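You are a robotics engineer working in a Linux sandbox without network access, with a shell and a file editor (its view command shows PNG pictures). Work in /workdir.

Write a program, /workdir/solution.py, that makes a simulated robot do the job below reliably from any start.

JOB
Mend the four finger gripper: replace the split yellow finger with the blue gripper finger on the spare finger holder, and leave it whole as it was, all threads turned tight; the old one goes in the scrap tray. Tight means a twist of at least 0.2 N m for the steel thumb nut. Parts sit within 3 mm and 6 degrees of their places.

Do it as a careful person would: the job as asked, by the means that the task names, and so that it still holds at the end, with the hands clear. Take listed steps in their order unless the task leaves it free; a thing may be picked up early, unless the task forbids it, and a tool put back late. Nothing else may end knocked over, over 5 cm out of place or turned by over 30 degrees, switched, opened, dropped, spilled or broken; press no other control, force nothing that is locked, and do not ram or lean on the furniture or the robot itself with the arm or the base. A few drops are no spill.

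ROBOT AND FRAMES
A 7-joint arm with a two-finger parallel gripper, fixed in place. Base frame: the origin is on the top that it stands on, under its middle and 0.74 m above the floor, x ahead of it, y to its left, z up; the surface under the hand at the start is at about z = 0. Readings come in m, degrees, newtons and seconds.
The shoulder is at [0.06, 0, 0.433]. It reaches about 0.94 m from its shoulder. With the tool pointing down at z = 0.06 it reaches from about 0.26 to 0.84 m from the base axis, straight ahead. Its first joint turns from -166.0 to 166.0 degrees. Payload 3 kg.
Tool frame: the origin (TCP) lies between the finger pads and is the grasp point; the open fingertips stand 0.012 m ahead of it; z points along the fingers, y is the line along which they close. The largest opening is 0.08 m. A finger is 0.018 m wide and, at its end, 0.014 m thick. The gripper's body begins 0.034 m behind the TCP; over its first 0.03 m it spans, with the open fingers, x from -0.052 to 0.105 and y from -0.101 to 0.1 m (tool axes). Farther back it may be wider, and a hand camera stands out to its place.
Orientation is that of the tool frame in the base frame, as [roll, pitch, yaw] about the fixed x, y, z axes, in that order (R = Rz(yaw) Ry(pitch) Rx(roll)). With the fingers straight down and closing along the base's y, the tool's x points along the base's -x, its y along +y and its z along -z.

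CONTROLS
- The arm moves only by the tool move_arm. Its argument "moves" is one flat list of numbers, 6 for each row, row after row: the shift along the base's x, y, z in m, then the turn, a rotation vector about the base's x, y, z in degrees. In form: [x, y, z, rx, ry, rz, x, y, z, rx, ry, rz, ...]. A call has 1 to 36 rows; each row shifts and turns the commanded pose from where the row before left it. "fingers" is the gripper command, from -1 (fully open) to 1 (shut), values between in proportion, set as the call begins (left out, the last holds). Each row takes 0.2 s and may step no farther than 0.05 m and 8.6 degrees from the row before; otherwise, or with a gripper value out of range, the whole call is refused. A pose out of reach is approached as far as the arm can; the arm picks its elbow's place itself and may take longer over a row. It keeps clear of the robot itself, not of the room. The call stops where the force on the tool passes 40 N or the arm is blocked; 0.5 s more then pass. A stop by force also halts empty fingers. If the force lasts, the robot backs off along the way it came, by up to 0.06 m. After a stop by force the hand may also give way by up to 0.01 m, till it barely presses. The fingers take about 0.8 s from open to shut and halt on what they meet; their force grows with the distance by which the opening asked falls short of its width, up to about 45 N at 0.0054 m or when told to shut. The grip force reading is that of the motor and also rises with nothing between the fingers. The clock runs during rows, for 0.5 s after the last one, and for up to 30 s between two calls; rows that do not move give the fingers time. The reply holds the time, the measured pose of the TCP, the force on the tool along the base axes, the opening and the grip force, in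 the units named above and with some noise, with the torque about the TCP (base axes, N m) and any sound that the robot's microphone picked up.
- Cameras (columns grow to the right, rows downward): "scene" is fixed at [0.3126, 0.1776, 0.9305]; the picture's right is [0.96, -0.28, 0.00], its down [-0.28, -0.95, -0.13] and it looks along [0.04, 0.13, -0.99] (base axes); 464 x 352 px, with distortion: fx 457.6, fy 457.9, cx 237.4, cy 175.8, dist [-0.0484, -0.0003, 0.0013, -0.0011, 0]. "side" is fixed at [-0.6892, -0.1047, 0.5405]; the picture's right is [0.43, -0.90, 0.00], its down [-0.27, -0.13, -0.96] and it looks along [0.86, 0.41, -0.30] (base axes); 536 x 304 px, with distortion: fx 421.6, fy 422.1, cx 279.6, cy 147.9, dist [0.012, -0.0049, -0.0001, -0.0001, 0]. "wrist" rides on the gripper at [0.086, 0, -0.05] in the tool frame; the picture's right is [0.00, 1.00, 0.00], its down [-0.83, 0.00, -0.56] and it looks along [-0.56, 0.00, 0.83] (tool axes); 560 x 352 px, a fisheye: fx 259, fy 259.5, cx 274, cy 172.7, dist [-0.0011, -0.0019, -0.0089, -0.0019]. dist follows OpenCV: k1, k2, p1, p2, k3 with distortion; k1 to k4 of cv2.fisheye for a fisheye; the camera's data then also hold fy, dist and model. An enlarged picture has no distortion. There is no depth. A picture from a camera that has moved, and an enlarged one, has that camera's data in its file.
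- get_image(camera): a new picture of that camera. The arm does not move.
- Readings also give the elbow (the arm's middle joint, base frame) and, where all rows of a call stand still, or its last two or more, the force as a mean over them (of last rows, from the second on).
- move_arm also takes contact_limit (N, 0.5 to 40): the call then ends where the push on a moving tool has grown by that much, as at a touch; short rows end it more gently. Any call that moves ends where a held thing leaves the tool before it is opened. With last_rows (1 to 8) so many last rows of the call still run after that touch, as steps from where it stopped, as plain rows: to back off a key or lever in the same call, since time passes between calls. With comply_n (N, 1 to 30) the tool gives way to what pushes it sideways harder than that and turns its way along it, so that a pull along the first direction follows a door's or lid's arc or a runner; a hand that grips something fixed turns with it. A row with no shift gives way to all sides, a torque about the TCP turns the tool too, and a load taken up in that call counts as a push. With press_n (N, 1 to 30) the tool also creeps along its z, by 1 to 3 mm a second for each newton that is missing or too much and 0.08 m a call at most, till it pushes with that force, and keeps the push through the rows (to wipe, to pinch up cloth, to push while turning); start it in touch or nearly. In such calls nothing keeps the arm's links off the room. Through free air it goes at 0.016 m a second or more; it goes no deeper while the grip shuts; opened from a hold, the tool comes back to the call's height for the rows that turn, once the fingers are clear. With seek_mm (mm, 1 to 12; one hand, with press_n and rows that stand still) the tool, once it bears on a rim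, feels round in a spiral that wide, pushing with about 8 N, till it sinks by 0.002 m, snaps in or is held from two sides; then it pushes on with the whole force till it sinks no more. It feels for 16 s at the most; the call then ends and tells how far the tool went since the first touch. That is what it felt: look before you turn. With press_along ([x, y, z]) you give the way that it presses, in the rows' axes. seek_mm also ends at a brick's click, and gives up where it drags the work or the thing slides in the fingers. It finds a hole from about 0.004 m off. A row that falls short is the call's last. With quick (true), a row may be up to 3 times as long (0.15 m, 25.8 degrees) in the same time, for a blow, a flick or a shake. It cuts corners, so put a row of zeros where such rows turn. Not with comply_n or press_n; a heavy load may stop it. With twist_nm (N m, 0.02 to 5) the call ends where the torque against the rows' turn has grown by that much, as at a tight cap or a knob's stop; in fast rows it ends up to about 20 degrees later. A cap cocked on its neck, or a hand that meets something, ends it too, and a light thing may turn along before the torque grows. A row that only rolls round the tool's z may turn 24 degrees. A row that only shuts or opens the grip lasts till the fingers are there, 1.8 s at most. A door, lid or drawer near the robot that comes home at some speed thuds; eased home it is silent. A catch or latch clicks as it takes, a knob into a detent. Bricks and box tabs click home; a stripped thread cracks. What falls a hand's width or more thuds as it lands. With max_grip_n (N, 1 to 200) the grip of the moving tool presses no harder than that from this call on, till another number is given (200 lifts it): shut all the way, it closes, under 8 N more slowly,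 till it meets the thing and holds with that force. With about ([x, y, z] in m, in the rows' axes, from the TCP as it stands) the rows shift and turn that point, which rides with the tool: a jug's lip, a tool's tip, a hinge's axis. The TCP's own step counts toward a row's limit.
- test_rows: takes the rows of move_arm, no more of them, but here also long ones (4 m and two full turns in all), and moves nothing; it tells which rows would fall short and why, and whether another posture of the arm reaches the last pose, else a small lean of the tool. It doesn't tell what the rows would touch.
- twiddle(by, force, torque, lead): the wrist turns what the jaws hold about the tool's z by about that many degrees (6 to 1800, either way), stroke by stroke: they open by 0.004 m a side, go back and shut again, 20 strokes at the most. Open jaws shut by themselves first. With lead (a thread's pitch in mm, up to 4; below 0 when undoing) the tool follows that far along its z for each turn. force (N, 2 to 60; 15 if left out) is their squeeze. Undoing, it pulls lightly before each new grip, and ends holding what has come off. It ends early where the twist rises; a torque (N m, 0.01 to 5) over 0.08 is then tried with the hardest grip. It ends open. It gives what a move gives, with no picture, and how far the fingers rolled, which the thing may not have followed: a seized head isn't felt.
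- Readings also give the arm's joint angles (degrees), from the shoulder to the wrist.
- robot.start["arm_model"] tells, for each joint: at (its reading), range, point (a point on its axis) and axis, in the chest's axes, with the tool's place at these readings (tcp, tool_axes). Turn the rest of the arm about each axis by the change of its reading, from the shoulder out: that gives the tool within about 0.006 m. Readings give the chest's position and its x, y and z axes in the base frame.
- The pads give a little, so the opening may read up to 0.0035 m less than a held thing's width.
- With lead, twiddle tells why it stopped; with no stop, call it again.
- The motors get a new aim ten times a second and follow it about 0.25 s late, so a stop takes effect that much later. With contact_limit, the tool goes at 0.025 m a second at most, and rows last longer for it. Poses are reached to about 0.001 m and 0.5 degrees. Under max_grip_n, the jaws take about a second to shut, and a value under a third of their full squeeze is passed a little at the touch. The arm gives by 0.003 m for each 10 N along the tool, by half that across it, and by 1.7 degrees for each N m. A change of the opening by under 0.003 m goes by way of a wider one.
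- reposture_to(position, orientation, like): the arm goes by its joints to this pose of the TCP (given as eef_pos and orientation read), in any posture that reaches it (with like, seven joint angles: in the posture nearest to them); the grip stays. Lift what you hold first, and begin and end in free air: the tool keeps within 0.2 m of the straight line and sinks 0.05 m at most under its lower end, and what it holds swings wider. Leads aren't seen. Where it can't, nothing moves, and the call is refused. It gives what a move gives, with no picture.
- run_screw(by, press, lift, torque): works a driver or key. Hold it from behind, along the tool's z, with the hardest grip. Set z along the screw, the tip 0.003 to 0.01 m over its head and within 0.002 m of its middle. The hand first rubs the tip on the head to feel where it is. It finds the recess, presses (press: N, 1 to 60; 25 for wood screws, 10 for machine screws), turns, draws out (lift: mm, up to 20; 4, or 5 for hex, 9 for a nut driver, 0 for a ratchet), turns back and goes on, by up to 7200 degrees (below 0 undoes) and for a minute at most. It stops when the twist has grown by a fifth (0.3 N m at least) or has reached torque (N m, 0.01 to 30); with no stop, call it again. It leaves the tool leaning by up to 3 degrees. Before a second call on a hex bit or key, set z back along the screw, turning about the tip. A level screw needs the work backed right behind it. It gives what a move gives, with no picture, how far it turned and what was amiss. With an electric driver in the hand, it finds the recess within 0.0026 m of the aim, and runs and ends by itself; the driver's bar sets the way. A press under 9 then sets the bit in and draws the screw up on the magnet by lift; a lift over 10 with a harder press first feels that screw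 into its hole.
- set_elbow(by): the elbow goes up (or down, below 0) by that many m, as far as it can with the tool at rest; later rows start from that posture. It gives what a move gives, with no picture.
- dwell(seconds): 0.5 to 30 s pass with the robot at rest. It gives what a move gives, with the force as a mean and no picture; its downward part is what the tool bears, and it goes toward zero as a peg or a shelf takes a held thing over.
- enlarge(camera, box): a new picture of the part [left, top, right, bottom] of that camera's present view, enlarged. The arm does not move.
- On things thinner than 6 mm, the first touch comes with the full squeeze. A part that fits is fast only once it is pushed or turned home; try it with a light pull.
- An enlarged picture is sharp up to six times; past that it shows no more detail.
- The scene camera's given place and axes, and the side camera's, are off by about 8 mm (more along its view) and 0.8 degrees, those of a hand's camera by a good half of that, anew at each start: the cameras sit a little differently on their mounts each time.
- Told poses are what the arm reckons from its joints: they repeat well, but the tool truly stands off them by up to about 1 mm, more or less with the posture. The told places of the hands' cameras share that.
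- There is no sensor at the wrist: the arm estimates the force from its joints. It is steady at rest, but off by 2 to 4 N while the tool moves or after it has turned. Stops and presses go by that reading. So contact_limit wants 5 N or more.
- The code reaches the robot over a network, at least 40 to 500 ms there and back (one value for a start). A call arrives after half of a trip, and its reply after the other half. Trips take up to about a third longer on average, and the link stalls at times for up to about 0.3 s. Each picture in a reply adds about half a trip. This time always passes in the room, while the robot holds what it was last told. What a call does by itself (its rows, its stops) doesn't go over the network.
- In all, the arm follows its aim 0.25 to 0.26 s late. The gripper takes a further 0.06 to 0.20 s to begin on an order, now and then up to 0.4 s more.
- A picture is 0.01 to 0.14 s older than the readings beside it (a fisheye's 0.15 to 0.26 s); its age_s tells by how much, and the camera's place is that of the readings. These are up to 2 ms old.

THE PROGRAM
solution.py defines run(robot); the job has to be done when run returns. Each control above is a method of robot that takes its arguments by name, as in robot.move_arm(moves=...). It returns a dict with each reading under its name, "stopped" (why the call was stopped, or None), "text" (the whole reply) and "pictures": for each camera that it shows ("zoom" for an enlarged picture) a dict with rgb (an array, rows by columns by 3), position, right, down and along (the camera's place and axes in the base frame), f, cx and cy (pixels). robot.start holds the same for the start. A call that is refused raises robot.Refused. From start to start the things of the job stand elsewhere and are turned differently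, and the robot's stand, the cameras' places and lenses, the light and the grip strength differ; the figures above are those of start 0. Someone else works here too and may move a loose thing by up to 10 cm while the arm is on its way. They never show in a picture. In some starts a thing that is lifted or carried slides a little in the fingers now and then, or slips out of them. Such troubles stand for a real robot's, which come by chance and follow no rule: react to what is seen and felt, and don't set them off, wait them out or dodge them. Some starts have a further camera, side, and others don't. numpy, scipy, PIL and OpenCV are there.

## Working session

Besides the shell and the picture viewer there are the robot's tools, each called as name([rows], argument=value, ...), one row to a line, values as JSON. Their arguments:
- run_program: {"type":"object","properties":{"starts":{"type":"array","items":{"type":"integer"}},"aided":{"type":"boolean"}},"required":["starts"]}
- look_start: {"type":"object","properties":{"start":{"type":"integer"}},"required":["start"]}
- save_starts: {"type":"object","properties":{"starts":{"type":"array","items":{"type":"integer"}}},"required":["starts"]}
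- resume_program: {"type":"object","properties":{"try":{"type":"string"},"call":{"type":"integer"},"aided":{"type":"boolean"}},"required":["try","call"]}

Start 0 reads:
t: 0.0
eef_pos: [0.2792, 0.3965, 0.3261]
orientation: [-180.0, 0.0, 180.0]
wrist_force: [0.0, 0.0, 0.0]
ft_torque: [0.0, 0.0, 0.0]
opening: 0.08
grasp_force: 0.1
joint angles: [57.1, -7.2, 4.0, 144.0, 0.7, 43.2, 60.5]
elbow: [0.0781, 0.0382, 0.7571]
chest position: [0.0, -0.0, 0.433]
chest axes: [[1.0, 0.0, 0.0], [0.0, 1.0, 0.0], [0.0, 0.0, 1.0]]
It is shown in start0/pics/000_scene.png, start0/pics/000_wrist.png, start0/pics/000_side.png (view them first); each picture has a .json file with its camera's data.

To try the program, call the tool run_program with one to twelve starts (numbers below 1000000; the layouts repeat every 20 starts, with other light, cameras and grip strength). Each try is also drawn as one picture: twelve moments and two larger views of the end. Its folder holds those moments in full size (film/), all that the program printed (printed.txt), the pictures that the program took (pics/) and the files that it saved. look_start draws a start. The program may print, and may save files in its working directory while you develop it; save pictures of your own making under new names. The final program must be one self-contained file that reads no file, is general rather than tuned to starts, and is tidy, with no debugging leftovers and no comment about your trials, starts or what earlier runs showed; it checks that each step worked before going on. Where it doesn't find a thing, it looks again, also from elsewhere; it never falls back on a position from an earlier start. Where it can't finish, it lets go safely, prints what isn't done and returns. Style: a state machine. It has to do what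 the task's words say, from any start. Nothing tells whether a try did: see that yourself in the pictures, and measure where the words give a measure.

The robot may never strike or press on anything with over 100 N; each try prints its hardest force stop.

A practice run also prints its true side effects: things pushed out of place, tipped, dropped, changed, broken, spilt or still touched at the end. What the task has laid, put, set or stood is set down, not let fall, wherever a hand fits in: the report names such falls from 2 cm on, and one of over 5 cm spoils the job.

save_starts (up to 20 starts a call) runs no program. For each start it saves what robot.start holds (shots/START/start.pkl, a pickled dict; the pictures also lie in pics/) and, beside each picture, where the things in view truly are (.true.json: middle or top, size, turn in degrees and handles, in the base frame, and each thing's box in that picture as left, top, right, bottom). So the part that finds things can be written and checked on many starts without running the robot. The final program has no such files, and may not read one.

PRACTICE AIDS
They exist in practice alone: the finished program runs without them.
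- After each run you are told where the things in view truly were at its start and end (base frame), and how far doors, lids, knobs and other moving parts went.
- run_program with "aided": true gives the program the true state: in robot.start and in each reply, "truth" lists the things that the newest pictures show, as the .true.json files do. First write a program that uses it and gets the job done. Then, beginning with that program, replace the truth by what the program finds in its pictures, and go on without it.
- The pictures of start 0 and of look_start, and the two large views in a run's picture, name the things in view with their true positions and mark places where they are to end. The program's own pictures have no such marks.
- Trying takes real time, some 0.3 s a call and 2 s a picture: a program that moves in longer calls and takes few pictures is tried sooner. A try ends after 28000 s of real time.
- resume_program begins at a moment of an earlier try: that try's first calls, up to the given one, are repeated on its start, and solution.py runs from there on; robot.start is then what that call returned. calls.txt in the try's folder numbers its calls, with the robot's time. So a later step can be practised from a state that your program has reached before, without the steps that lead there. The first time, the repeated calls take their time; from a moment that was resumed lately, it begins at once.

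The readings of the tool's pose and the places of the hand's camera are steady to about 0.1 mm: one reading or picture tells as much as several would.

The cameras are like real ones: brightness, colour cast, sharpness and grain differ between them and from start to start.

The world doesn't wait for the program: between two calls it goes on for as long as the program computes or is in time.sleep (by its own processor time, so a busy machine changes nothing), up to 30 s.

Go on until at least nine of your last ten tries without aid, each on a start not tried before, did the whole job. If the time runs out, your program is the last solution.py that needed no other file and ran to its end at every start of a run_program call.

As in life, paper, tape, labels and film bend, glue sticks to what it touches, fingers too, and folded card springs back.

```bash
cd /workdir; ls -laR . | head -50; cat start0/pics/*.json; nproc; python3 -c "import cv2, numpy, scipy; print(cv2.__version__, numpy.__version__, scipy.__version__)"
```

```text
.:
total 16
drwxr-xr-x  4 agent agent 4096 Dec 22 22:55 .
drwxr-xr-x 22 root  root  4096 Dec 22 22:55 ..
drwxr-xr-x  2 agent agent 4096 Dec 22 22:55 pics
drwxr-xr-x  3 agent agent 4096 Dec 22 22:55 start0

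./pics:
total 8
drwxr-xr-x 2 agent agent 4096 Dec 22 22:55 .
drwxr-xr-x 4 agent agent 4096 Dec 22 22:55 ..

./start0:
total 12
drwxr-xr-x 3 agent agent 4096 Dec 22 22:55 .
drwxr-xr-x 4 agent agent 4096 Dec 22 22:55 ..
drwxr-xr-x 2 agent agent 4096 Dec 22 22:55 pics

./start0/pics:
total 732
drwxr-xr-x 2 agent agent   4096 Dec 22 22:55 .
drwxr-xr-x 3 agent agent   4096 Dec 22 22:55 ..
-rw-r--r-- 1 agent agent    276 Jan  1  1970 000_scene.json
-rw-r--r-- 1 agent agent 218408 Jan  1  1970 000_scene.png
-rw-r--r-- 1 agent agent    279 Jan  1  1970 000_side.json
-rw-r--r-- 1 agent agent 205980 Jan  1  1970 000_side.png
-rw-r--r-- 1 agent agent    275 Jan  1  1970 000_wrist.json
-rw-r--r-- 1 agent agent 297688 Jan  1  1970 000_wrist.png
{"position": [0.3126, 0.1776, 0.9305], "right": [0.9593, -0.2826, 0.0], "down": [-0.28, -0.9507, -0.1331], "along": [0.0376, 0.1277, -0.9911], "f": 457.6, "cx": 237.4, "cy": 175.8, "fy": 457.9, "dist": [-0.0484, -0.0003, 0.0013, -0.0011, 0], "model": "radial", "age_s": 0.045}{"position": [-0.6892, -0.1047, 0.5405], "right": [0.4307, -0.9025, 0.0], "down": [-0.2663, -0.1271, -0.9555], "along": [0.8623, 0.4115, -0.2951], "f": 421.6, "cx": 279.6, "cy": 147.9, "fy": 422.1, "dist": [0.012, -0.0049, -0.0001, -0.0001, 0], "model": "radial", "age_s": 0.085}{"position": [0.1922, 0.3969, 0.3777], "right": [0.0002, 1.0, -0.0025], "down": [0.8269, 0.0012, 0.5623], "along": [0.5623, -0.0021, -0.8269], "f": 259.0, "cx": 274.0, "cy": 172.7, "fy": 259.5, "dist": [-0.0011, -0.0019, -0.0089, -0.0019], "model": "fisheye", "age_s": 0.169}2
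4.12.0 2.3.5 1.16.1
```

View /workdir/start0/pics/000_scene.png

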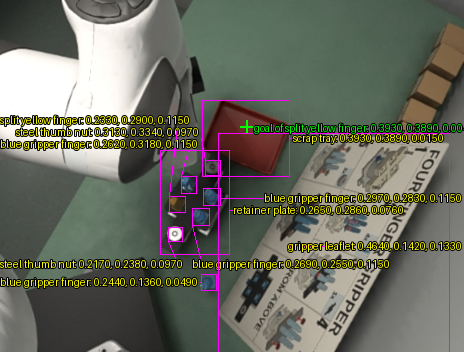

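View /workdir/start0/pics/000_wrist.png

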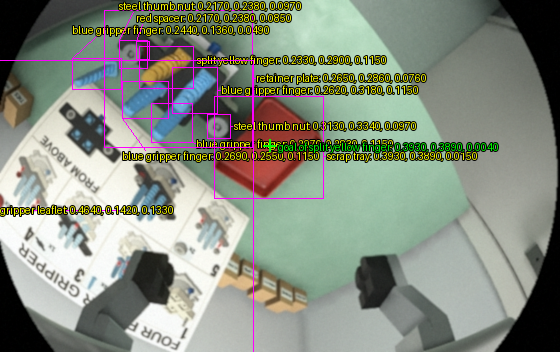

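View /workdir/start0/pics/000_side.png

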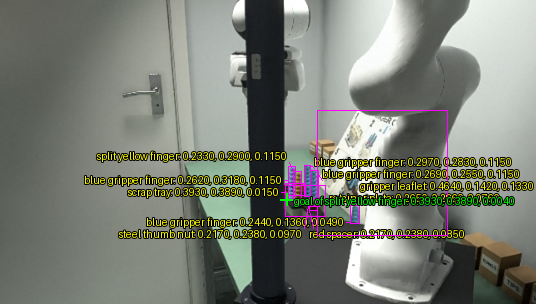

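save_starts(starts=[0,1,2,3,4,5,6,7,8,9,10,11,12,13,14,15,16,17,18,19])

```text
shots/0: start.pkl, pics/000_scene.true.json, pics/000_wrist.true.json, pics/000_side.true.json
shots/1: start.pkl, pics/000_scene.true.json, pics/000_wrist.true.json, pics/000_side.true.json
shots/2: start.pkl, pics/000_scene.true.json, pics/000_wrist.true.json, pics/000_side.true.json
shots/3: start.pkl, pics/000_scene.true.json, pics/000_wrist.true.json, pics/000_side.true.json
shots/4: start.pkl, pics/000_scene.true.json, pics/000_wrist.true.json, pics/000_side.true.json
shots/5: start.pkl, pics/000_scene.true.json, pics/000_wrist.true.json, pics/000_side.true.json
shots/6: start.pkl, pics/000_scene.true.json, pics/000_wrist.true.json, pics/000_side.true.json
shots/7: start.pkl, pics/000_scene.true.json, pics/000_wrist.true.json, pics/000_side.true.json
shots/8: start.pkl, pics/000_scene.true.json, pics/000_wrist.true.json, pics/000_side.true.json
shots/9: start.pkl, pics/000_scene.true.json, pics/000_wrist.true.json, pics/000_side.true.json
shots/10: start.pkl, pics/000_scene.true.json, pics/000_wrist.true.json, pics/000_side.true.json
shots/11: start.pkl, pics/000_scene.true.json, pics/000_wrist.true.json, pics/000_side.true.json
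shots/12: start.pkl, pics/000_scene.true.json, pics/000_wrist.true.json, pics/000_side.true.json
shots/13: start.pkl, pics/000_scene.true.json, pics/000_wrist.true.json, pics/000_side.true.json
shots/14: start.pkl, pics/000_scene.true.json, pics/000_wrist.true.json, pics/000_side.true.json
shots/15: start.pkl, pics/000_scene.true.json, pics/000_wrist.true.json, pics/000_side.true.json
shots/16: start.pkl, pics/000_scene.true.json, pics/000_wrist.true.json, pics/000_side.true.json
shots/17: start.pkl, pics/000_scene.true.json, pics/000_wrist.true.json, pics/000_side.true.json
shots/18: start.pkl, pics/000_scene.true.json, pics/000_wrist.true.json, pics/000_side.true.json
shots/19: start.pkl, pics/000_scene.true.json, pics/000_wrist.true.json, pics/000_side.true.json
```

```bash
cd /workdir; ls -R shots | head -40; cat shots/0/pics/*scene.true.json
```

```text
shots:
0
1
10
11
12
13
14
15
16
17
18
19
2
3
4
5
6
7
8
9

shots/0:
pics
start.pkl

shots/0/pics:
000_scene.json
000_scene.png
000_scene.true.json
000_side.json
000_side.png
000_side.true.json
000_wrist.json
000_wrist.png
000_wrist.true.json

shots/1:
pics
start.pkl
{"time_s": 0.0, "things": [{"name": "blue gripper finger", "centre": [0.262, 0.318, 0.115], "size": [0.026, 0.026, 0.098], "yaw": 135.0, "tilt": 0, "foot_top_z": [0.066, 0.164], "box": [181, 176, 196, 193]}, {"name": "blue gripper finger", "centre": [0.244, 0.136, 0.049], "size": [0.026, 0.026, 0.098], "yaw": -9.0, "tilt": 0, "foot_top_z": [0.0, 0.098], "box": [201, 274, 216, 290]}, {"name": "blue gripper finger", "centre": [0.297, 0.283, 0.115], "size": [0.026, 0.026, 0.098], "yaw": -45.0, "tilt": 0, "foot_top_z": [0.066, 0.164], "box": [203, 188, 220, 205]}, {"name": "blue gripper finger", "centre": [0.269, 0.255, 0.115], "size": [0.026, 0.026, 0.098],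 "yaw": -45.0, "tilt": 0, "foot_top_z": [0.066, 0.164], "box": [192, 208, 209, 225]}, {"name": "retainer plate", "centre": [0.265, 0.286, 0.076], "size": [0.204, 0.09, 0.008], "yaw": -135.0, "tilt": 0, "foot_top_z": [0.072, 0.08], "box": [160, 150, 229, 254]}, {"name": "red spacer", "centre": [0.217, 0.238, 0.085], "size": [0.02, 0.02, 0.01], "yaw": -135.0, "tilt": 0, "foot_top_z": [0.08, 0.09]}, {"name": "steel thumb nut", "centre": [0.313, 0.334, 0.097], "size": [0.026, 0.026, 0.015], "yaw": -135.0, "tilt": 0, "foot_top_z": [0.09, 0.105], "box": [205, 160, 220, 175]}, {"name": "steel thumb nut", "centre": [0.217, 0.238, 0.097], "size": [0.026, 0.026, 0.015], "yaw": -135.0, "tilt": 0, "foot_top_z": [0.09, 0.105], "box": [168, 227, 182, 241]}, {"name": "split yellow finger", "centre": [0.233, 0.29, 0.115], "size": [0.026, 0.026, 0.098], "yaw": 135.0, "tilt": 0, "foot_top_z": [0.066, 0.164], "box": [169, 196, 185, 212]}, {"name": "mend scrap", "top": [0.393, 0.389, 0.004], "size": [0.144, 0.104], "yaw": 142.0}, {"name": "scrap tray", "centre": [0.393, 0.389, 0.015], "size": [0.15, 0.11, 0.03], "yaw": 142.0, "tilt": 0, "foot_top_z": [0.0, 0.03], "box": [202, 100, 289, 176]}, {"name": "gripper leaflet", "centre": [0.464, 0.142, 0.133], "size": [0.42, 0.193, 0.265], "yaw": -138.0, "tilt": 0, "foot_top_z": [0.0, 0.265], "box": [218, 133, 449, 361]}]}
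```

```bash
cd /workdir; cat > tr.py <<'E'
import json,glob,pickle
for s in range(20):
    th={}
    for f in sorted(glob.glob(f'shots/{s}/pics/*.true.json')):
        for t in json.load(open(f))['things']:
            th[(t['name'],tuple(t.get('centre',t.get('top'))))]=t
    st=pickle.load(open(f'shots/{s}/start.pkl','rb'))
    print('---',s,st['eef_pos'],st['orientation'],list(st['pictures']))
    for k,t in sorted(th.items()):
        print('  ',k[0],k[1],t['size'],t['yaw'],t.get('foot_top_z'))
E
python3 tr.py; python3 -c "
import pickle
st=pickle.load(open('shots/0/start.pkl','rb'))
for k,v in st.items():
    if k!='pictures': print(k,v)
for c,p in st['pictures'].items(): print(c,{k:(v if k!='rgb' else v.shape) for k,v in p.items()})
"
```

```text
--- 0 [0.2792, 0.3965, 0.3261] [-180.0, 0.0, 180.0] ['scene', 'wrist', 'side']
   blue gripper finger (0.244, 0.136, 0.049) [0.026, 0.026, 0.098] -9.0 [0.0, 0.098]
   blue gripper finger (0.262, 0.318, 0.115) [0.026, 0.026, 0.098] 135.0 [0.066, 0.164]
   blue gripper finger (0.269, 0.255, 0.115) [0.026, 0.026, 0.098] -45.0 [0.066, 0.164]
   blue gripper finger (0.297, 0.283, 0.115) [0.026, 0.026, 0.098] -45.0 [0.066, 0.164]
   gripper leaflet (0.464, 0.142, 0.133) [0.42, 0.193, 0.265] -138.0 [0.0, 0.265]
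   mend scrap (0.393, 0.389, 0.004) [0.144, 0.104] 142.0 None
   red spacer (0.217, 0.238, 0.085) [0.02, 0.02, 0.01] -135.0 [0.08, 0.09]
   retainer plate (0.265, 0.286, 0.076) [0.204, 0.09, 0.008] -135.0 [0.072, 0.08]
   scrap tray (0.393, 0.389, 0.015) [0.15, 0.11, 0.03] 142.0 [0.0, 0.03]
   split yellow finger (0.233, 0.29, 0.115) [0.026, 0.026, 0.098] 135.0 [0.066, 0.164]
   steel thumb nut (0.217, 0.238, 0.097) [0.026, 0.026, 0.015] -135.0 [0.09, 0.105]
   steel thumb nut (0.313, 0.334, 0.097) [0.026, 0.026, 0.015] -135.0 [0.09, 0.105]
--- 1 [0.3248, 0.3604, 0.3206] [180.0, -0.1, 179.9] ['scene', 'wrist', 'side']
   blue gripper finger (0.207, 0.304, 0.049) [0.026, 0.026, 0.098] 178.0 [0.0, 0.098]
   blue gripper finger (0.332, 0.247, 0.115) [0.026, 0.026, 0.098] 135.0 [0.066, 0.164]
   blue gripper finger (0.339, 0.184, 0.115) [0.026, 0.026, 0.098] -45.0 [0.066, 0.164]
   blue gripper finger (0.368, 0.212, 0.115) [0.026, 0.026, 0.098] -45.0 [0.066, 0.164]
   gripper leaflet (0.481, 0.005, 0.133) [0.42, 0.193, 0.265] -134.0 [0.0, 0.265]
   mend scrap (0.555, 0.407, 0.004) [0.144, 0.104] -135.0 None
   red spacer (0.288, 0.168, 0.085) [0.02, 0.02, 0.01] -135.0 [0.08, 0.09]
   red spacer (0.384, 0.264, 0.085) [0.02, 0.02, 0.01] -135.0 [0.08, 0.09]
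   retainer plate (0.336, 0.216, 0.076) [0.204, 0.09, 0.008] -135.0 [0.072, 0.08]
   scrap tray (0.555, 0.407, 0.015) [0.15, 0.11, 0.03] -135.0 [0.0, 0.03]
   split yellow finger (0.304, 0.219, 0.115) [0.026, 0.026, 0.098] 135.0 [0.066, 0.164]
   steel thumb nut (0.288, 0.168, 0.097) [0.026, 0.026, 0.015] -135.0 [0.09, 0.105]
   steel thumb nut (0.384, 0.264, 0.097) [0.026, 0.026, 0.015] -135.0 [0.09, 0.105]
--- 2 [0.2467, 0.4185, 0.2867] [180.0, 0.0, -180.0] ['scene', 'wrist', 'side']
   blue gripper finger (0.193, 0.271, 0.049) [0.026, 0.026, 0.098] -39.0 [0.0, 0.098]
   blue gripper finger (0.403, 0.318, 0.115) [0.026, 0.026, 0.098] 135.0 [0.066, 0.164]
   blue gripper finger (0.41, 0.255, 0.115) [0.026, 0.026, 0.098] -45.0 [0.066, 0.164]
   blue gripper finger (0.438, 0.283, 0.115) [0.026, 0.026, 0.098] -45.0 [0.066, 0.164]
   mend scrap (0.626, 0.477, 0.004) [0.144, 0.104] -135.0 None
   red spacer (0.359, 0.238, 0.085) [0.02, 0.02, 0.01] -135.0 [0.08, 0.09]
   red spacer (0.455, 0.334, 0.085) [0.02, 0.02, 0.01] -135.0 [0.08, 0.09]
   retainer plate (0.407, 0.286, 0.076) [0.204, 0.09, 0.008] -135.0 [0.072, 0.08]
   spare finger holder (0.166, 0.187, 0.007) [0.06, 0.06, 0.014] -135.0 [0.0, 0.014]
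   split yellow finger (0.375, 0.29, 0.115) [0.026, 0.026, 0.098] 135.0 [0.066, 0.164]
   steel thumb nut (0.359, 0.238, 0.097) [0.026, 0.026, 0.015] -135.0 [0.09, 0.105]
   steel thumb nut (0.455, 0.334, 0.097) [0.026, 0.026, 0.015] -135.0 [0.09, 0.105]
--- 3 [0.3375, 0.416, 0.2834] [180.0, 0.0, -180.0] ['scene', 'wrist', 'side']
   blue gripper finger (0.332, 0.247, 0.115) [0.026, 0.026, 0.098] 135.0 [0.066, 0.164]
   blue gripper finger (0.339, 0.184, 0.115) [0.026, 0.026, 0.098] -45.0 [0.066, 0.164]
   blue gripper finger (0.342, 0.106, 0.049) [0.026, 0.026, 0.098] 106.0 [0.0, 0.098]
   blue gripper finger (0.368, 0.212, 0.115) [0.026, 0.026, 0.098] -45.0 [0.066, 0.164]
   gripper leaflet (0.527, 0.063, 0.133) [0.42, 0.193, 0.265] -134.0 [0.0, 0.265]
   mend scrap (0.555, 0.407, 0.004) [0.144, 0.104] -135.0 None
   red spacer (0.288, 0.168, 0.085) [0.02, 0.02, 0.01] -135.0 [0.08, 0.09]
   red spacer (0.384, 0.264, 0.085) [0.02, 0.02, 0.01] -135.0 [0.08, 0.09]
   retainer plate (0.336, 0.216, 0.076) [0.204, 0.09, 0.008] -135.0 [0.072, 0.08]
   scrap tray (0.555, 0.407, 0.015) [0.15, 0.11, 0.03] -135.0 [0.0, 0.03]
   split yellow finger (0.304, 0.219, 0.115) [0.026, 0.026, 0.098] 135.0 [0.066, 0.164]
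   steel thumb nut (0.288, 0.168, 0.097) [0.026, 0.026, 0.015] -135.0 [0.09, 0.105]
   steel thumb nut (0.384, 0.264, 0.097) [0.026, 0.026, 0.015] -135.0 [0.09, 0.105]
--- 4 [0.4137, 0.1619, 0.3261] [179.9, 0.0, 179.9] ['scene', 'wrist', 'side']
   blue gripper finger (0.332, 0.247, 0.115) [0.026, 0.026, 0.098] 135.0 [0.066, 0.164]
   blue gripper finger (0.335, 0.348, 0.049) [0.026, 0.026, 0.098] 76.0 [0.0, 0.098]
   blue gripper finger (0.339, 0.184, 0.115) [0.026, 0.026, 0.098] -45.0 [0.066, 0.164]
   blue gripper finger (0.368, 0.212, 0.115) [0.026, 0.026, 0.098] -45.0 [0.066, 0.164]
   gripper leaflet (0.483, 0.043, 0.133) [0.42, 0.193, 0.265] -132.0 [0.0, 0.265]
   mend scrap (0.555, 0.407, 0.004) [0.144, 0.104] -135.0 None
   red spacer (0.288, 0.168, 0.085) [0.02, 0.02, 0.01] -135.0 [0.08, 0.09]
   retainer plate (0.336, 0.216, 0.076) [0.204, 0.09, 0.008] -135.0 [0.072, 0.08]
   scrap tray (0.555, 0.407, 0.015) [0.15, 0.11, 0.03] -135.0 [0.0, 0.03]
   split yellow finger (0.304, 0.219, 0.115) [0.026, 0.026, 0.098] 135.0 [0.066, 0.164]
   steel thumb nut (0.288, 0.168, 0.097) [0.026, 0.026, 0.015] -135.0 [0.09, 0.105]
   steel thumb nut (0.384, 0.264, 0.097) [0.026, 0.026, 0.015] -135.0 [0.09, 0.105]
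--- 5 [0.4172, 0.2475, 0.3599] [-180.0, 0.0, 180.0] ['scene', 'wrist', 'side']
   blue gripper finger (0.197, 0.221, 0.049) [0.026, 0.026, 0.098] -48.0 [0.0, 0.098]
   blue gripper finger (0.297, 0.354, 0.115) [0.026, 0.026, 0.098] 135.0 [0.066, 0.164]
   blue gripper finger (0.304, 0.29, 0.115) [0.026, 0.026, 0.098] -45.0 [0.066, 0.164]
   blue gripper finger (0.332, 0.318, 0.115) [0.026, 0.026, 0.098] -45.0 [0.066, 0.164]
   gripper leaflet (0.441, 0.147, 0.133) [0.42, 0.193, 0.265] -142.0 [0.0, 0.265]
   mend scrap (0.52, 0.513, 0.004) [0.144, 0.104] -135.0 None
   red spacer (0.252, 0.274, 0.085) [0.02, 0.02, 0.01] -135.0 [0.08, 0.09]
   red spacer (0.349, 0.37, 0.085) [0.02, 0.02, 0.01] -135.0 [0.08, 0.09]
   retainer plate (0.301, 0.322, 0.076) [0.204, 0.09, 0.008] -135.0 [0.072, 0.08]
   split yellow finger (0.269, 0.325, 0.115) [0.026, 0.026, 0.098] 135.0 [0.066, 0.164]
   steel thumb nut (0.252, 0.274, 0.097) [0.026, 0.026, 0.015] -135.0 [0.09, 0.105]
   steel thumb nut (0.349, 0.37, 0.097) [0.026, 0.026, 0.015] -135.0 [0.09, 0.105]
--- 6 [0.4814, 0.0598, 0.2942] [180.0, 0.0, 179.9] ['scene', 'wrist', 'side']
   blue gripper finger (0.143, 0.3, 0.049) [0.026, 0.026, 0.098] -67.0 [0.0, 0.098]
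   blue gripper finger (0.332, 0.318, 0.115) [0.026, 0.026, 0.098] 135.0 [0.066, 0.164]
   blue gripper finger (0.339, 0.255, 0.115) [0.026, 0.026, 0.098] -45.0 [0.066, 0.164]
   blue gripper finger (0.368, 0.283, 0.115) [0.026, 0.026, 0.098] -45.0 [0.066, 0.164]
   gripper leaflet (0.535, 0.143, 0.133) [0.42, 0.193, 0.265] -133.0 [0.0, 0.265]
   mend scrap (0.416, 0.395, 0.004) [0.144, 0.104] 152.0 None
   red spacer (0.288, 0.238, 0.085) [0.02, 0.02, 0.01] -135.0 [0.08, 0.09]
   red spacer (0.384, 0.334, 0.085) [0.02, 0.02, 0.01] -135.0 [0.08, 0.09]
   retainer plate (0.336, 0.286, 0.076) [0.204, 0.09, 0.008] -135.0 [0.072, 0.08]
   scrap tray (0.416, 0.395, 0.015) [0.15, 0.11, 0.03] 152.0 [0.0, 0.03]
   split yellow finger (0.304, 0.29, 0.115) [0.026, 0.026, 0.098] 135.0 [0.066, 0.164]
   steel thumb nut (0.288, 0.238, 0.097) [0.026, 0.026, 0.015] -135.0 [0.09, 0.105]
   steel thumb nut (0.384, 0.334, 0.097) [0.026, 0.026, 0.015] -135.0 [0.09, 0.105]
   stock carton (0.292, -0.182, 0.035) [0.05, 0.055, 0.07] -136.0 [0.0, 0.07]
   stock carton (0.336, -0.138, 0.03) [0.05, 0.055, 0.06] -134.0 [0.0, 0.06]
   stock carton (0.76, 0.286, 0.035) [0.05, 0.055, 0.07] -138.0 [0.0, 0.07]
--- 7 [0.3543, 0.339, 0.3385] [-180.0, 0.0, 180.0] ['scene', 'wrist', 'side']
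   blue gripper finger (0.222, 0.254, 0.049) [0.026, 0.026, 0.098] -160.0 [0.0, 0.098]
   blue gripper finger (0.368, 0.283, 0.115) [0.026, 0.026, 0.098] 135.0 [0.066, 0.164]
   blue gripper finger (0.375, 0.219, 0.115) [0.026, 0.026, 0.098] -45.0 [0.066, 0.164]
   blue gripper finger (0.403, 0.247, 0.115) [0.026, 0.026, 0.098] -45.0 [0.066, 0.164]
   gripper leaflet (0.547, 0.096, 0.133) [0.42, 0.193, 0.265] -134.0 [0.0, 0.265]
   mend scrap (0.482, 0.371, 0.004) [0.144, 0.104] -4.0 None
   red spacer (0.323, 0.203, 0.085) [0.02, 0.02, 0.01] -135.0 [0.08, 0.09]
   red spacer (0.419, 0.299, 0.085) [0.02, 0.02, 0.01] -135.0 [0.08, 0.09]
   retainer plate (0.371, 0.251, 0.076) [0.204, 0.09, 0.008] -135.0 [0.072, 0.08]
   scrap tray (0.482, 0.371, 0.015) [0.15, 0.11, 0.03] -4.0 [0.0, 0.03]
   spare finger holder (0.131, 0.152, 0.007) [0.06, 0.06, 0.014] -135.0 [0.0, 0.014]
   split yellow finger (0.339, 0.255, 0.115) [0.026, 0.026, 0.098] 135.0 [0.066, 0.164]
   steel thumb nut (0.323, 0.203, 0.097) [0.026, 0.026, 0.015] -135.0 [0.09, 0.105]
   steel thumb nut (0.419, 0.299, 0.097) [0.026, 0.026, 0.015] -135.0 [0.09, 0.105]
--- 8 [0.1415, 0.5034, 0.3514] [180.0, 0.0, -180.0] ['scene', 'wrist', 'side']
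   blue gripper finger (0.368, 0.354, 0.115) [0.026, 0.026, 0.098] 135.0 [0.066, 0.164]
   blue gripper finger (0.375, 0.29, 0.115) [0.026, 0.026, 0.098] -45.0 [0.066, 0.164]
   blue gripper finger (0.403, 0.318, 0.115) [0.026, 0.026, 0.098] -45.0 [0.066, 0.164]
   blue gripper finger (0.523, 0.401, 0.049) [0.026, 0.026, 0.098] 12.0 [0.0, 0.098]
   mend scrap (0.59, 0.513, 0.004) [0.144, 0.104] -135.0 None
   red spacer (0.323, 0.274, 0.085) [0.02, 0.02, 0.01] -135.0 [0.08, 0.09]
   red spacer (0.419, 0.37, 0.085) [0.02, 0.02, 0.01] -135.0 [0.08, 0.09]
   retainer plate (0.371, 0.322, 0.076) [0.204, 0.09, 0.008] -135.0 [0.072, 0.08]
   spare finger holder (0.131, 0.223, 0.007) [0.06, 0.06, 0.014] -135.0 [0.0, 0.014]
   split yellow finger (0.339, 0.325, 0.115) [0.026, 0.026, 0.098] 135.0 [0.066, 0.164]
   steel thumb nut (0.323, 0.274, 0.097) [0.026, 0.026, 0.015] -135.0 [0.09, 0.105]
   steel thumb nut (0.419, 0.37, 0.097) [0.026, 0.026, 0.015] -135.0 [0.09, 0.105]
--- 9 [0.4091, 0.0387, 0.2928] [180.0, 0.1, 180.0] ['scene', 'wrist', 'side']
   blue gripper finger (0.17, 0.305, 0.049) [0.026, 0.026, 0.098] 74.0 [0.0, 0.098]
   blue gripper finger (0.332, 0.389, 0.115) [0.026, 0.026, 0.098] 135.0 [0.066, 0.164]
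   blue gripper finger (0.339, 0.325, 0.115) [0.026, 0.026, 0.098] -45.0 [0.066, 0.164]
   blue gripper finger (0.368, 0.354, 0.115) [0.026, 0.026, 0.098] -45.0 [0.066, 0.164]
   gripper leaflet (0.51, 0.186, 0.133) [0.42, 0.193, 0.265] -135.0 [0.0, 0.265]
   mend scrap (0.455, 0.47, 0.004) [0.144, 0.104] -7.0 None
   red spacer (0.288, 0.309, 0.085) [0.02, 0.02, 0.01] -135.0 [0.08, 0.09]
   red spacer (0.384, 0.405, 0.085) [0.02, 0.02, 0.01] -135.0 [0.08, 0.09]
   retainer plate (0.336, 0.357, 0.076) [0.204, 0.09, 0.008] -135.0 [0.072, 0.08]
   split yellow finger (0.304, 0.361, 0.115) [0.026, 0.026, 0.098] 135.0 [0.066, 0.164]
   steel thumb nut (0.288, 0.309, 0.097) [0.026, 0.026, 0.015] -135.0 [0.09, 0.105]
   steel thumb nut (0.384, 0.405, 0.097) [0.026, 0.026, 0.015] -135.0 [0.09, 0.105]
   stock carton (0.204, -0.199, 0.03) [0.05, 0.055, 0.06] -133.0 [0.0, 0.06]
   stock carton (0.248, -0.155, 0.025) [0.05, 0.055, 0.05] -138.0 [0.0, 0.05]
   stock carton (0.292, -0.111, 0.035) [0.05, 0.055, 0.07] -136.0 [0.0, 0.07]
   stock carton (0.336, -0.067, 0.03) [0.05, 0.055, 0.06] -134.0 [0.0, 0.06]
--- 10 [0.465, 0.3117, 0.2944] [180.0, 0.0, 180.0] ['scene', 'wrist', 'side']
   blue gripper finger (0.077, 0.275, 0.049) [0.026, 0.026, 0.098] -93.0 [0.0, 0.098]
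   blue gripper finger (0.332, 0.318, 0.115) [0.026, 0.026, 0.098] 135.0 [0.066, 0.164]
   blue gripper finger (0.339, 0.255, 0.115) [0.026, 0.026, 0.098] -45.0 [0.066, 0.164]
   blue gripper finger (0.368, 0.283, 0.115) [0.026, 0.026, 0.098] -45.0 [0.066, 0.164]
   gripper leaflet (0.522, 0.127, 0.133) [0.42, 0.193, 0.265] -135.0 [0.0, 0.265]
   mend scrap (0.477, 0.361, 0.004) [0.144, 0.104] 147.0 None
   red spacer (0.288, 0.238, 0.085) [0.02, 0.02, 0.01] -135.0 [0.08, 0.09]
   red spacer (0.384, 0.334, 0.085) [0.02, 0.02, 0.01] -135.0 [0.08, 0.09]
   retainer plate (0.336, 0.286, 0.076) [0.204, 0.09, 0.008] -135.0 [0.072, 0.08]
   scrap tray (0.477, 0.361, 0.015) [0.15, 0.11, 0.03] 147.0 [0.0, 0.03]
   split yellow finger (0.304, 0.29, 0.115) [0.026, 0.026, 0.098] 135.0 [0.066, 0.164]
   steel thumb nut (0.288, 0.238, 0.097) [0.026, 0.026, 0.015] -135.0 [0.09, 0.105]
   steel thumb nut (0.384, 0.334, 0.097) [0.026, 0.026, 0.015] -135.0 [0.09, 0.105]
   stock carton (0.76, 0.286, 0.035) [0.05, 0.055, 0.07] -138.0 [0.0, 0.07]
   stock carton (0.804, 0.33, 0.025) [0.05, 0.055, 0.05] -133.0 [0.0, 0.05]
--- 11 [0.4884, 0.0527, 0.3046] [-180.0, 0.0, -180.0] ['scene', 'wrist', 'side']
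   blue gripper finger (0.2, 0.291, 0.049) [0.026, 0.026, 0.098] -169.0 [0.0, 0.098]
   blue gripper finger (0.332, 0.247, 0.115) [0.026, 0.026, 0.098] 135.0 [0.066, 0.164]
   blue gripper finger (0.339, 0.184, 0.115) [0.026, 0.026, 0.098] -45.0 [0.066, 0.164]
   blue gripper finger (0.368, 0.212, 0.115) [0.026, 0.026, 0.098] -45.0 [0.066, 0.164]
   gripper leaflet (0.491, 0.031, 0.133) [0.42, 0.193, 0.265] -136.0 [0.0, 0.265]
   mend scrap (0.555, 0.407, 0.004) [0.144, 0.104] -135.0 None
   red spacer (0.288, 0.168, 0.085) [0.02, 0.02, 0.01] -135.0 [0.08, 0.09]
   red spacer (0.384, 0.264, 0.085) [0.02, 0.02, 0.01] -135.0 [0.08, 0.09]
   retainer plate (0.336, 0.216, 0.076) [0.204, 0.09, 0.008] -135.0 [0.072, 0.08]
   split yellow finger (0.304, 0.219, 0.115) [0.026, 0.026, 0.098] 135.0 [0.066, 0.164]
   steel thumb nut (0.288, 0.168, 0.097) [0.026, 0.026, 0.015] -135.0 [0.09, 0.105]
   steel thumb nut (0.384, 0.264, 0.097) [0.026, 0.026, 0.015] -135.0 [0.09, 0.105]
   stock carton (0.76, 0.216, 0.035) [0.05, 0.055, 0.07] -138.0 [0.0, 0.07]
--- 12 [0.3647, 0.3675, 0.3437] [180.0, 0.1, -179.9] ['scene', 'wrist', 'side']
   blue gripper finger (0.29, 0.069, 0.049) [0.026, 0.026, 0.098] -118.0 [0.0, 0.098]
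   blue gripper finger (0.332, 0.247, 0.115) [0.026, 0.026, 0.098] 135.0 [0.066, 0.164]
   blue gripper finger (0.339, 0.184, 0.115) [0.026, 0.026, 0.098] -45.0 [0.066, 0.164]
   blue gripper finger (0.368, 0.212, 0.115) [0.026, 0.026, 0.098] -45.0 [0.066, 0.164]
   gripper leaflet (0.506, 0.067, 0.133) [0.42, 0.193, 0.265] -140.0 [0.0, 0.265]
   mend scrap (0.555, 0.407, 0.004) [0.144, 0.104] -135.0 None
   red spacer (0.288, 0.168, 0.085) [0.02, 0.02, 0.01] -135.0 [0.08, 0.09]
   red spacer (0.384, 0.264, 0.085) [0.02, 0.02, 0.01] -135.0 [0.08, 0.09]
   retainer plate (0.336, 0.216, 0.076) [0.204, 0.09, 0.008] -135.0 [0.072, 0.08]
   scrap tray (0.555, 0.407, 0.015) [0.15, 0.11, 0.03] -135.0 [0.0, 0.03]
   split yellow finger (0.304, 0.219, 0.115) [0.026, 0.026, 0.098] 135.0 [0.066, 0.164]
   steel thumb nut (0.288, 0.168, 0.097) [0.026, 0.026, 0.015] -135.0 [0.09, 0.105]
   steel thumb nut (0.384, 0.264, 0.097) [0.026, 0.026, 0.015] -135.0 [0.09, 0.105]
--- 13 [0.0785, 0.3788, 0.2956] [180.0, 0.0, 180.0] ['scene', 'wrist', 'side']
   blue gripper finger (0.18, 0.209, 0.049) [0.026, 0.026, 0.098] 23.0 [0.0, 0.098]
   blue gripper finger (0.332, 0.318, 0.115) [0.026, 0.026, 0.098] 135.0 [0.066, 0.164]
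   blue gripper finger (0.339, 0.255, 0.115) [0.026, 0.026, 0.098] -45.0 [0.066, 0.164]
   blue gripper finger (0.368, 0.283, 0.115) [0.026, 0.026, 0.098] -45.0 [0.066, 0.164]
   mend scrap (0.555, 0.477, 0.004) [0.144, 0.104] -135.0 None
   red spacer (0.288, 0.238, 0.085) [0.02, 0.02, 0.01] -135.0 [0.08, 0.09]
   red spacer (0.384, 0.334, 0.085) [0.02, 0.02, 0.01] -135.0 [0.08, 0.09]
   retainer plate (0.336, 0.286, 0.076) [0.204, 0.09, 0.008] -135.0 [0.072, 0.08]
   spare finger holder (0.095, 0.187, 0.007) [0.06, 0.06, 0.014] -135.0 [0.0, 0.014]
   split yellow finger (0.304, 0.29, 0.115) [0.026, 0.026, 0.098] 135.0 [0.066, 0.164]
   steel thumb nut (0.288, 0.238, 0.097) [0.026, 0.026, 0.015] -135.0 [0.09, 0.105]
   steel thumb nut (0.384, 0.334, 0.097) [0.026, 0.026, 0.015] -135.0 [0.09, 0.105]
--- 14 [0.477, 0.0889, 0.2935] [180.0, 0.0, -180.0] ['scene', 'wrist', 'side']
   blue gripper finger (0.274, 0.358, 0.049) [0.026, 0.026, 0.098] -47.0 [0.0, 0.098]
   blue gripper finger (0.332, 0.247, 0.115) [0.026, 0.026, 0.098] 135.0 [0.066, 0.164]
   blue gripper finger (0.339, 0.184, 0.115) [0.026, 0.026, 0.098] -45.0 [0.066, 0.164]
   blue gripper finger (0.368, 0.212, 0.115) [0.026, 0.026, 0.098] -45.0 [0.066, 0.164]
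   gripper leaflet (0.464, 0.038, 0.133) [0.42, 0.193, 0.265] -136.0 [0.0, 0.265]
   mend scrap (0.555, 0.407, 0.004) [0.144, 0.104] -135.0 None
   red spacer (0.288, 0.168, 0.085) [0.02, 0.02, 0.01] -135.0 [0.08, 0.09]
   red spacer (0.384, 0.264, 0.085) [0.02, 0.02, 0.01] -135.0 [0.08, 0.09]
   retainer plate (0.336, 0.216, 0.076) [0.204, 0.09, 0.008] -135.0 [0.072, 0.08]
   scrap tray (0.555, 0.407, 0.015) [0.15, 0.11, 0.03] -135.0 [0.0, 0.03]
   split yellow finger (0.304, 0.219, 0.115) [0.026, 0.026, 0.098] 135.0 [0.066, 0.164]
   steel thumb nut (0.288, 0.168, 0.097) [0.026, 0.026, 0.015] -135.0 [0.09, 0.105]
   steel thumb nut (0.384, 0.264, 0.097) [0.026, 0.026, 0.015] -135.0 [0.09, 0.105]
   stock carton (0.336, -0.209, 0.03) [0.05, 0.055, 0.06] -134.0 [0.0, 0.06]
   stock carton (0.76, 0.216, 0.035) [0.05, 0.055, 0.07] -138.0 [0.0, 0.07]
--- 15 [0.4323, 0.2823, 0.3664] [-180.0, 0.0, -180.0] ['scene', 'wrist', 'side']
   blue gripper finger (0.201, 0.307, 0.049) [0.026, 0.026, 0.098] 93.0 [0.0, 0.098]
   blue gripper finger (0.368, 0.354, 0.115) [0.026, 0.026, 0.098] 135.0 [0.066, 0.164]
   blue gripper finger (0.375, 0.29, 0.115) [0.026, 0.026, 0.098] -45.0 [0.066, 0.164]
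   blue gripper finger (0.403, 0.318, 0.115) [0.026, 0.026, 0.098] -45.0 [0.066, 0.164]
   gripper leaflet (0.522, 0.139, 0.133) [0.42, 0.193, 0.265] -139.0 [0.0, 0.265]
   mend scrap (0.59, 0.513, 0.004) [0.144, 0.104] -135.0 None
   red spacer (0.323, 0.274, 0.085) [0.02, 0.02, 0.01] -135.0 [0.08, 0.09]
   red spacer (0.419, 0.37, 0.085) [0.02, 0.02, 0.01] -135.0 [0.08, 0.09]
   retainer plate (0.371, 0.322, 0.076) [0.204, 0.09, 0.008] -135.0 [0.072, 0.08]
   split yellow finger (0.339, 0.325, 0.115) [0.026, 0.026, 0.098] 135.0 [0.066, 0.164]
   steel thumb nut (0.323, 0.274, 0.097) [0.026, 0.026, 0.015] -135.0 [0.09, 0.105]
   steel thumb nut (0.419, 0.37, 0.097) [0.026, 0.026, 0.015] -135.0 [0.09, 0.105]
--- 16 [0.1078, 0.5143, 0.2896] [179.9, 0.0, 179.9] ['scene', 'wrist', 'side']
   blue gripper finger (0.332, 0.389, 0.115) [0.026, 0.026, 0.098] 135.0 [0.066, 0.164]
   blue gripper finger (0.339, 0.325, 0.115) [0.026, 0.026, 0.098] -45.0 [0.066, 0.164]
   blue gripper finger (0.368, 0.354, 0.115) [0.026, 0.026, 0.098] -45.0 [0.066, 0.164]
   blue gripper finger (0.378, 0.283, 0.049) [0.026, 0.026, 0.098] -26.0 [0.0, 0.098]
   mend scrap (0.555, 0.548, 0.004) [0.144, 0.104] -135.0 None
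   red spacer (0.288, 0.309, 0.085) [0.02, 0.02, 0.01] -135.0 [0.08, 0.09]
   red spacer (0.384, 0.405, 0.085) [0.02, 0.02, 0.01] -135.0 [0.08, 0.09]
   retainer plate (0.336, 0.357, 0.076) [0.204, 0.09, 0.008] -135.0 [0.072, 0.08]
   spare finger holder (0.095, 0.258, 0.007) [0.06, 0.06, 0.014] -135.0 [0.0, 0.014]
   split yellow finger (0.304, 0.361, 0.115) [0.026, 0.026, 0.098] 135.0 [0.066, 0.164]
   steel thumb nut (0.288, 0.309, 0.097) [0.026, 0.026, 0.015] -135.0 [0.09, 0.105]
   steel thumb nut (0.384, 0.405, 0.097) [0.026, 0.026, 0.015] -135.0 [0.09, 0.105]
--- 17 [0.253, 0.3628, 0.3236] [180.0, 0.0, -180.0] ['scene', 'wrist', 'side']
   blue gripper finger (0.213, 0.343, 0.049) [0.026, 0.026, 0.098] -17.0 [0.0, 0.098]
   blue gripper finger (0.368, 0.354, 0.115) [0.026, 0.026, 0.098] 135.0 [0.066, 0.164]
   blue gripper finger (0.375, 0.29, 0.115) [0.026, 0.026, 0.098] -45.0 [0.066, 0.164]
   blue gripper finger (0.403, 0.318, 0.115) [0.026, 0.026, 0.098] -45.0 [0.066, 0.164]
   gripper leaflet (0.548, 0.166, 0.133) [0.42, 0.193, 0.265] -130.0 [0.0, 0.265]
   mend scrap (0.59, 0.513, 0.004) [0.144, 0.104] -135.0 None
   red spacer (0.323, 0.274, 0.085) [0.02, 0.02, 0.01] -135.0 [0.08, 0.09]
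   red spacer (0.419, 0.37, 0.085) [0.02, 0.02, 0.01] -135.0 [0.08, 0.09]
   retainer plate (0.371, 0.322, 0.076) [0.204, 0.09, 0.008] -135.0 [0.072, 0.08]
   spare finger holder (0.131, 0.223, 0.007) [0.06, 0.06, 0.014] -135.0 [0.0, 0.014]
   split yellow finger (0.339, 0.325, 0.115) [0.026, 0.026, 0.098] 135.0 [0.066, 0.164]
   steel thumb nut (0.323, 0.274, 0.097) [0.026, 0.026, 0.015] -135.0 [0.09, 0.105]
   steel thumb nut (0.419, 0.37, 0.097) [0.026, 0.026, 0.015] -135.0 [0.09, 0.105]
--- 18 [0.1279, 0.4838, 0.3208] [180.0, 0.0, -180.0] ['scene', 'wrist', 'side']
   blue gripper finger (0.296, 0.415, 0.049) [0.026, 0.026, 0.098] 74.0 [0.0, 0.098]
   blue gripper finger (0.332, 0.318, 0.115) [0.026, 0.026, 0.098] 135.0 [0.066, 0.164]
   blue gripper finger (0.339, 0.255, 0.115) [0.026, 0.026, 0.098] -45.0 [0.066, 0.164]
   blue gripper finger (0.368, 0.283, 0.115) [0.026, 0.026, 0.098] -45.0 [0.066, 0.164]
   mend scrap (0.555, 0.477, 0.004) [0.144, 0.104] -135.0 None
   red spacer (0.288, 0.238, 0.085) [0.02, 0.02, 0.01] -135.0 [0.08, 0.09]
   red spacer (0.384, 0.334, 0.085) [0.02, 0.02, 0.01] -135.0 [0.08, 0.09]
   retainer plate (0.336, 0.286, 0.076) [0.204, 0.09, 0.008] -135.0 [0.072, 0.08]
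   spare finger holder (0.095, 0.187, 0.007) [0.06, 0.06, 0.014] -135.0 [0.0, 0.014]
   split yellow finger (0.304, 0.29, 0.115) [0.026, 0.026, 0.098] 135.0 [0.066, 0.164]
   steel thumb nut (0.288, 0.238, 0.097) [0.026, 0.026, 0.015] -135.0 [0.09, 0.105]
   steel thumb nut (0.384, 0.334, 0.097) [0.026, 0.026, 0.015] -135.0 [0.09, 0.105]
--- 19 [0.2107, 0.3586, 0.2998] [-180.0, 0.0, -180.0] ['scene', 'wrist', 'side']
   blue gripper finger (0.306, 0.153, 0.049) [0.026, 0.026, 0.098] -153.0 [0.0, 0.098]
   blue gripper finger (0.368, 0.354, 0.115) [0.026, 0.026, 0.098] 135.0 [0.066, 0.164]
   blue gripper finger (0.375, 0.29, 0.115) [0.026, 0.026, 0.098] -45.0 [0.066, 0.164]
   blue gripper finger (0.403, 0.318, 0.115) [0.026, 0.026, 0.098] -45.0 [0.066, 0.164]
   gripper leaflet (0.526, 0.158, 0.133) [0.42, 0.193, 0.265] -130.0 [0.0, 0.265]
   mend scrap (0.489, 0.436, 0.004) [0.144, 0.104] -39.0 None
   red spacer (0.323, 0.274, 0.085) [0.02, 0.02, 0.01] -135.0 [0.08, 0.09]
   red spacer (0.419, 0.37, 0.085) [0.02, 0.02, 0.01] -135.0 [0.08, 0.09]
   retainer plate (0.371, 0.322, 0.076) [0.204, 0.09, 0.008] -135.0 [0.072, 0.08]
   scrap tray (0.489, 0.436, 0.015) [0.15, 0.11, 0.03] -39.0 [0.0, 0.03]
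   spare finger holder (0.131, 0.223, 0.007) [0.06, 0.06, 0.014] -135.0 [0.0, 0.014]
   split yellow finger (0.339, 0.325, 0.115) [0.026, 0.026, 0.098] 135.0 [0.066, 0.164]
   steel thumb nut (0.323, 0.274, 0.097) [0.026, 0.026, 0.015] -135.0 [0.09, 0.105]
   steel thumb nut (0.419, 0.37, 0.097) [0.026, 0.026, 0.015] -135.0 [0.09, 0.105]
stopped None
text t: 0.0
eef_pos: [0.2792, 0.3965, 0.3261]
orientation: [-180.0, 0.0, 180.0]
wrist_force: [0.0, 0.0, 0.0]
ft_torque: [0.0, 0.0, 0.0]
opening: 0.08
grasp_force: 0.1
joint angles: [57.1, -7.2, 4.0, 144.0, 0.7, 43.2, 60.5]
elbow: [0.0781, 0.0382, 0.7571]
chest position: [0.0, -0.0, 0.433]
chest axes: [[1.0, 0.0, 0.0], [0.0, 1.0, 0.0], [0.0, 0.0, 1.0]]
t 0.0
eef_pos [0.2792, 0.3965, 0.3261]
orientation [-180.0, 0.0, 180.0]
wrist_force [0.0, 0.0, 0.0]
ft_torque [0.0, 0.0, 0.0]
opening 0.08
grasp_force 0.1
joint angles [57.1, -7.2, 4.0, 144.0, 0.7, 43.2, 60.5]
elbow [0.0781, 0.0382, 0.7571]
chest position [0.0, -0.0, 0.433]
chest axes [[1.0, 0.0, 0.0], [0.0, 1.0, 0.0], [0.0, 0.0, 1.0]]
arm_model {'at': [57.08, -7.2, 3.99, 144.01, 0.74, 43.21, 60.55], 'range': [[-164.0, 164.0], [-99.0, 99.0], [-164.0, 164.0], [6.0, 174.0], [-164.0, 164.0], [-33.0, 179.0], [-209.0, 119.0]], 'point': [[0.06, 0.0, 0.0], [0.06, 0.0, 0.0], [0.0385, -0.0333, 0.3135], [0.078, 0.0384, 0.3239], [0.2361, 0.32, 0.1003], [0.2361, 0.32, 0.1003], [0.2794, 0.3966, -0.0067]], 'axis': [[0.0, 0.0, 1.0], [-0.8395, 0.5434, 0.0], [-0.0681, -0.1053, 0.9921], [-0.8749, 0.4842, -0.0087], [0.3369, 0.5957, -0.7292], [-0.8703, 0.4924, 0.0001], [-0.0004, -0.0004, -1.0]], 'slides': [False, False, False, False, False, False, False], 'tcp': [0.2793, 0.3965, -0.1067], 'tool_axes': [[-1.0, 0.0008, 0.0004], [0.0008, 1.0, -0.0004], [-0.0004, -0.0004, -1.0]]}
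scene {'position': array([0.3126, 0.1776, 0.9305]), 'right': array([ 0.9593, -0.2826,  0.    ]), 'down': array([-0.28  , -0.9507, -0.1331]), 'along': array([ 0.0376,  0.1277, -0.9911]), 'f': 457.6, 'cx': 237.4, 'cy': 175.8, 'fy': 457.9, 'dist': array([-0.0484, -0.0003,  0.0013, -0.0011,  0.    ]), 'model': 'radial', 'age_s': 0.045, 'rgb': (352, 464, 3)}
wrist {'position': array([0.1922, 0.3969, 0.3777]), 'right': array([ 2.0e-04,  1.0e+00, -2.5e-03]), 'down': array([0.8269, 0.0012, 0.5623]), 'along': array([ 0.5623, -0.0021, -0.8269]), 'f': 259.0, 'cx': 274.0, 'cy': 172.7, 'fy': 259.5, 'dist': array([-0.0011, -0.0019, -0.0089, -0.0019]), 'model': 'fisheye', 'age_s': 0.169, 'rgb': (352, 560, 3)}
side {'position': array([-0.6892, -0.1047,  0.5405]), 'right': array([ 0.4307, -0.9025,  0.    ]), 'down': array([-0.2663, -0.1271, -0.9555]), 'along': array([ 0.8623,  0.4115, -0.2951]), 'f': 421.6, 'cx': 279.6, 'cy': 147.9, 'fy': 422.1, 'dist': array([ 0.012 , -0.0049, -0.0001, -0.0001,  0.    ]), 'model': 'radial', 'age_s': 0.085, 'rgb': (304, 536, 3)}
```

```bash
cd /workdir; mkdir -p v; cat > mont.py <<'E'
import sys,cv2,numpy as np
def mont(files,cols,out,scale=1.0,labels=None):
    ims=[cv2.imread(f) if isinstance(f,str) else f for f in files]
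    ims=[cv2.resize(i,None,fx=scale,fy=scale,interpolation=cv2.INTER_CUBIC if scale>1 else cv2.INTER_AREA) for i in ims]
    h=max(i.shape[0] for i in ims);w=max(i.shape[1] for i in ims)
    rows=(len(ims)+cols-1)//cols
    M=np.zeros((rows*h,cols*w,3),np.uint8)
    for k,i in enumerate(ims):
        r,c=divmod(k,cols);M[r*h:r*h+i.shape[0],c*w:c*w+i.shape[1]]=i
        lab=labels[k] if labels else (files[k][-28:] if isinstance(files[k],str) else str(k))
        cv2.putText(M,lab,(c*w+3,r*h+12),0,0.4,(0,255,255),1)
    cv2.imwrite(out,M)
if __name__=='__main__':
    mont(sys.argv[4:],int(sys.argv[2]),sys.argv[1],float(sys.argv[3]))
E
python3 mont.py v/a.png 4 1 $(for i in $(seq 0 11); do echo shots/$i/pics/000_scene.png; done)
python3 mont.py v/b.png 3 1 $(for i in $(seq 0 11); do echo shots/$i/pics/000_wrist.png; done)
```

```text
(no output)
```

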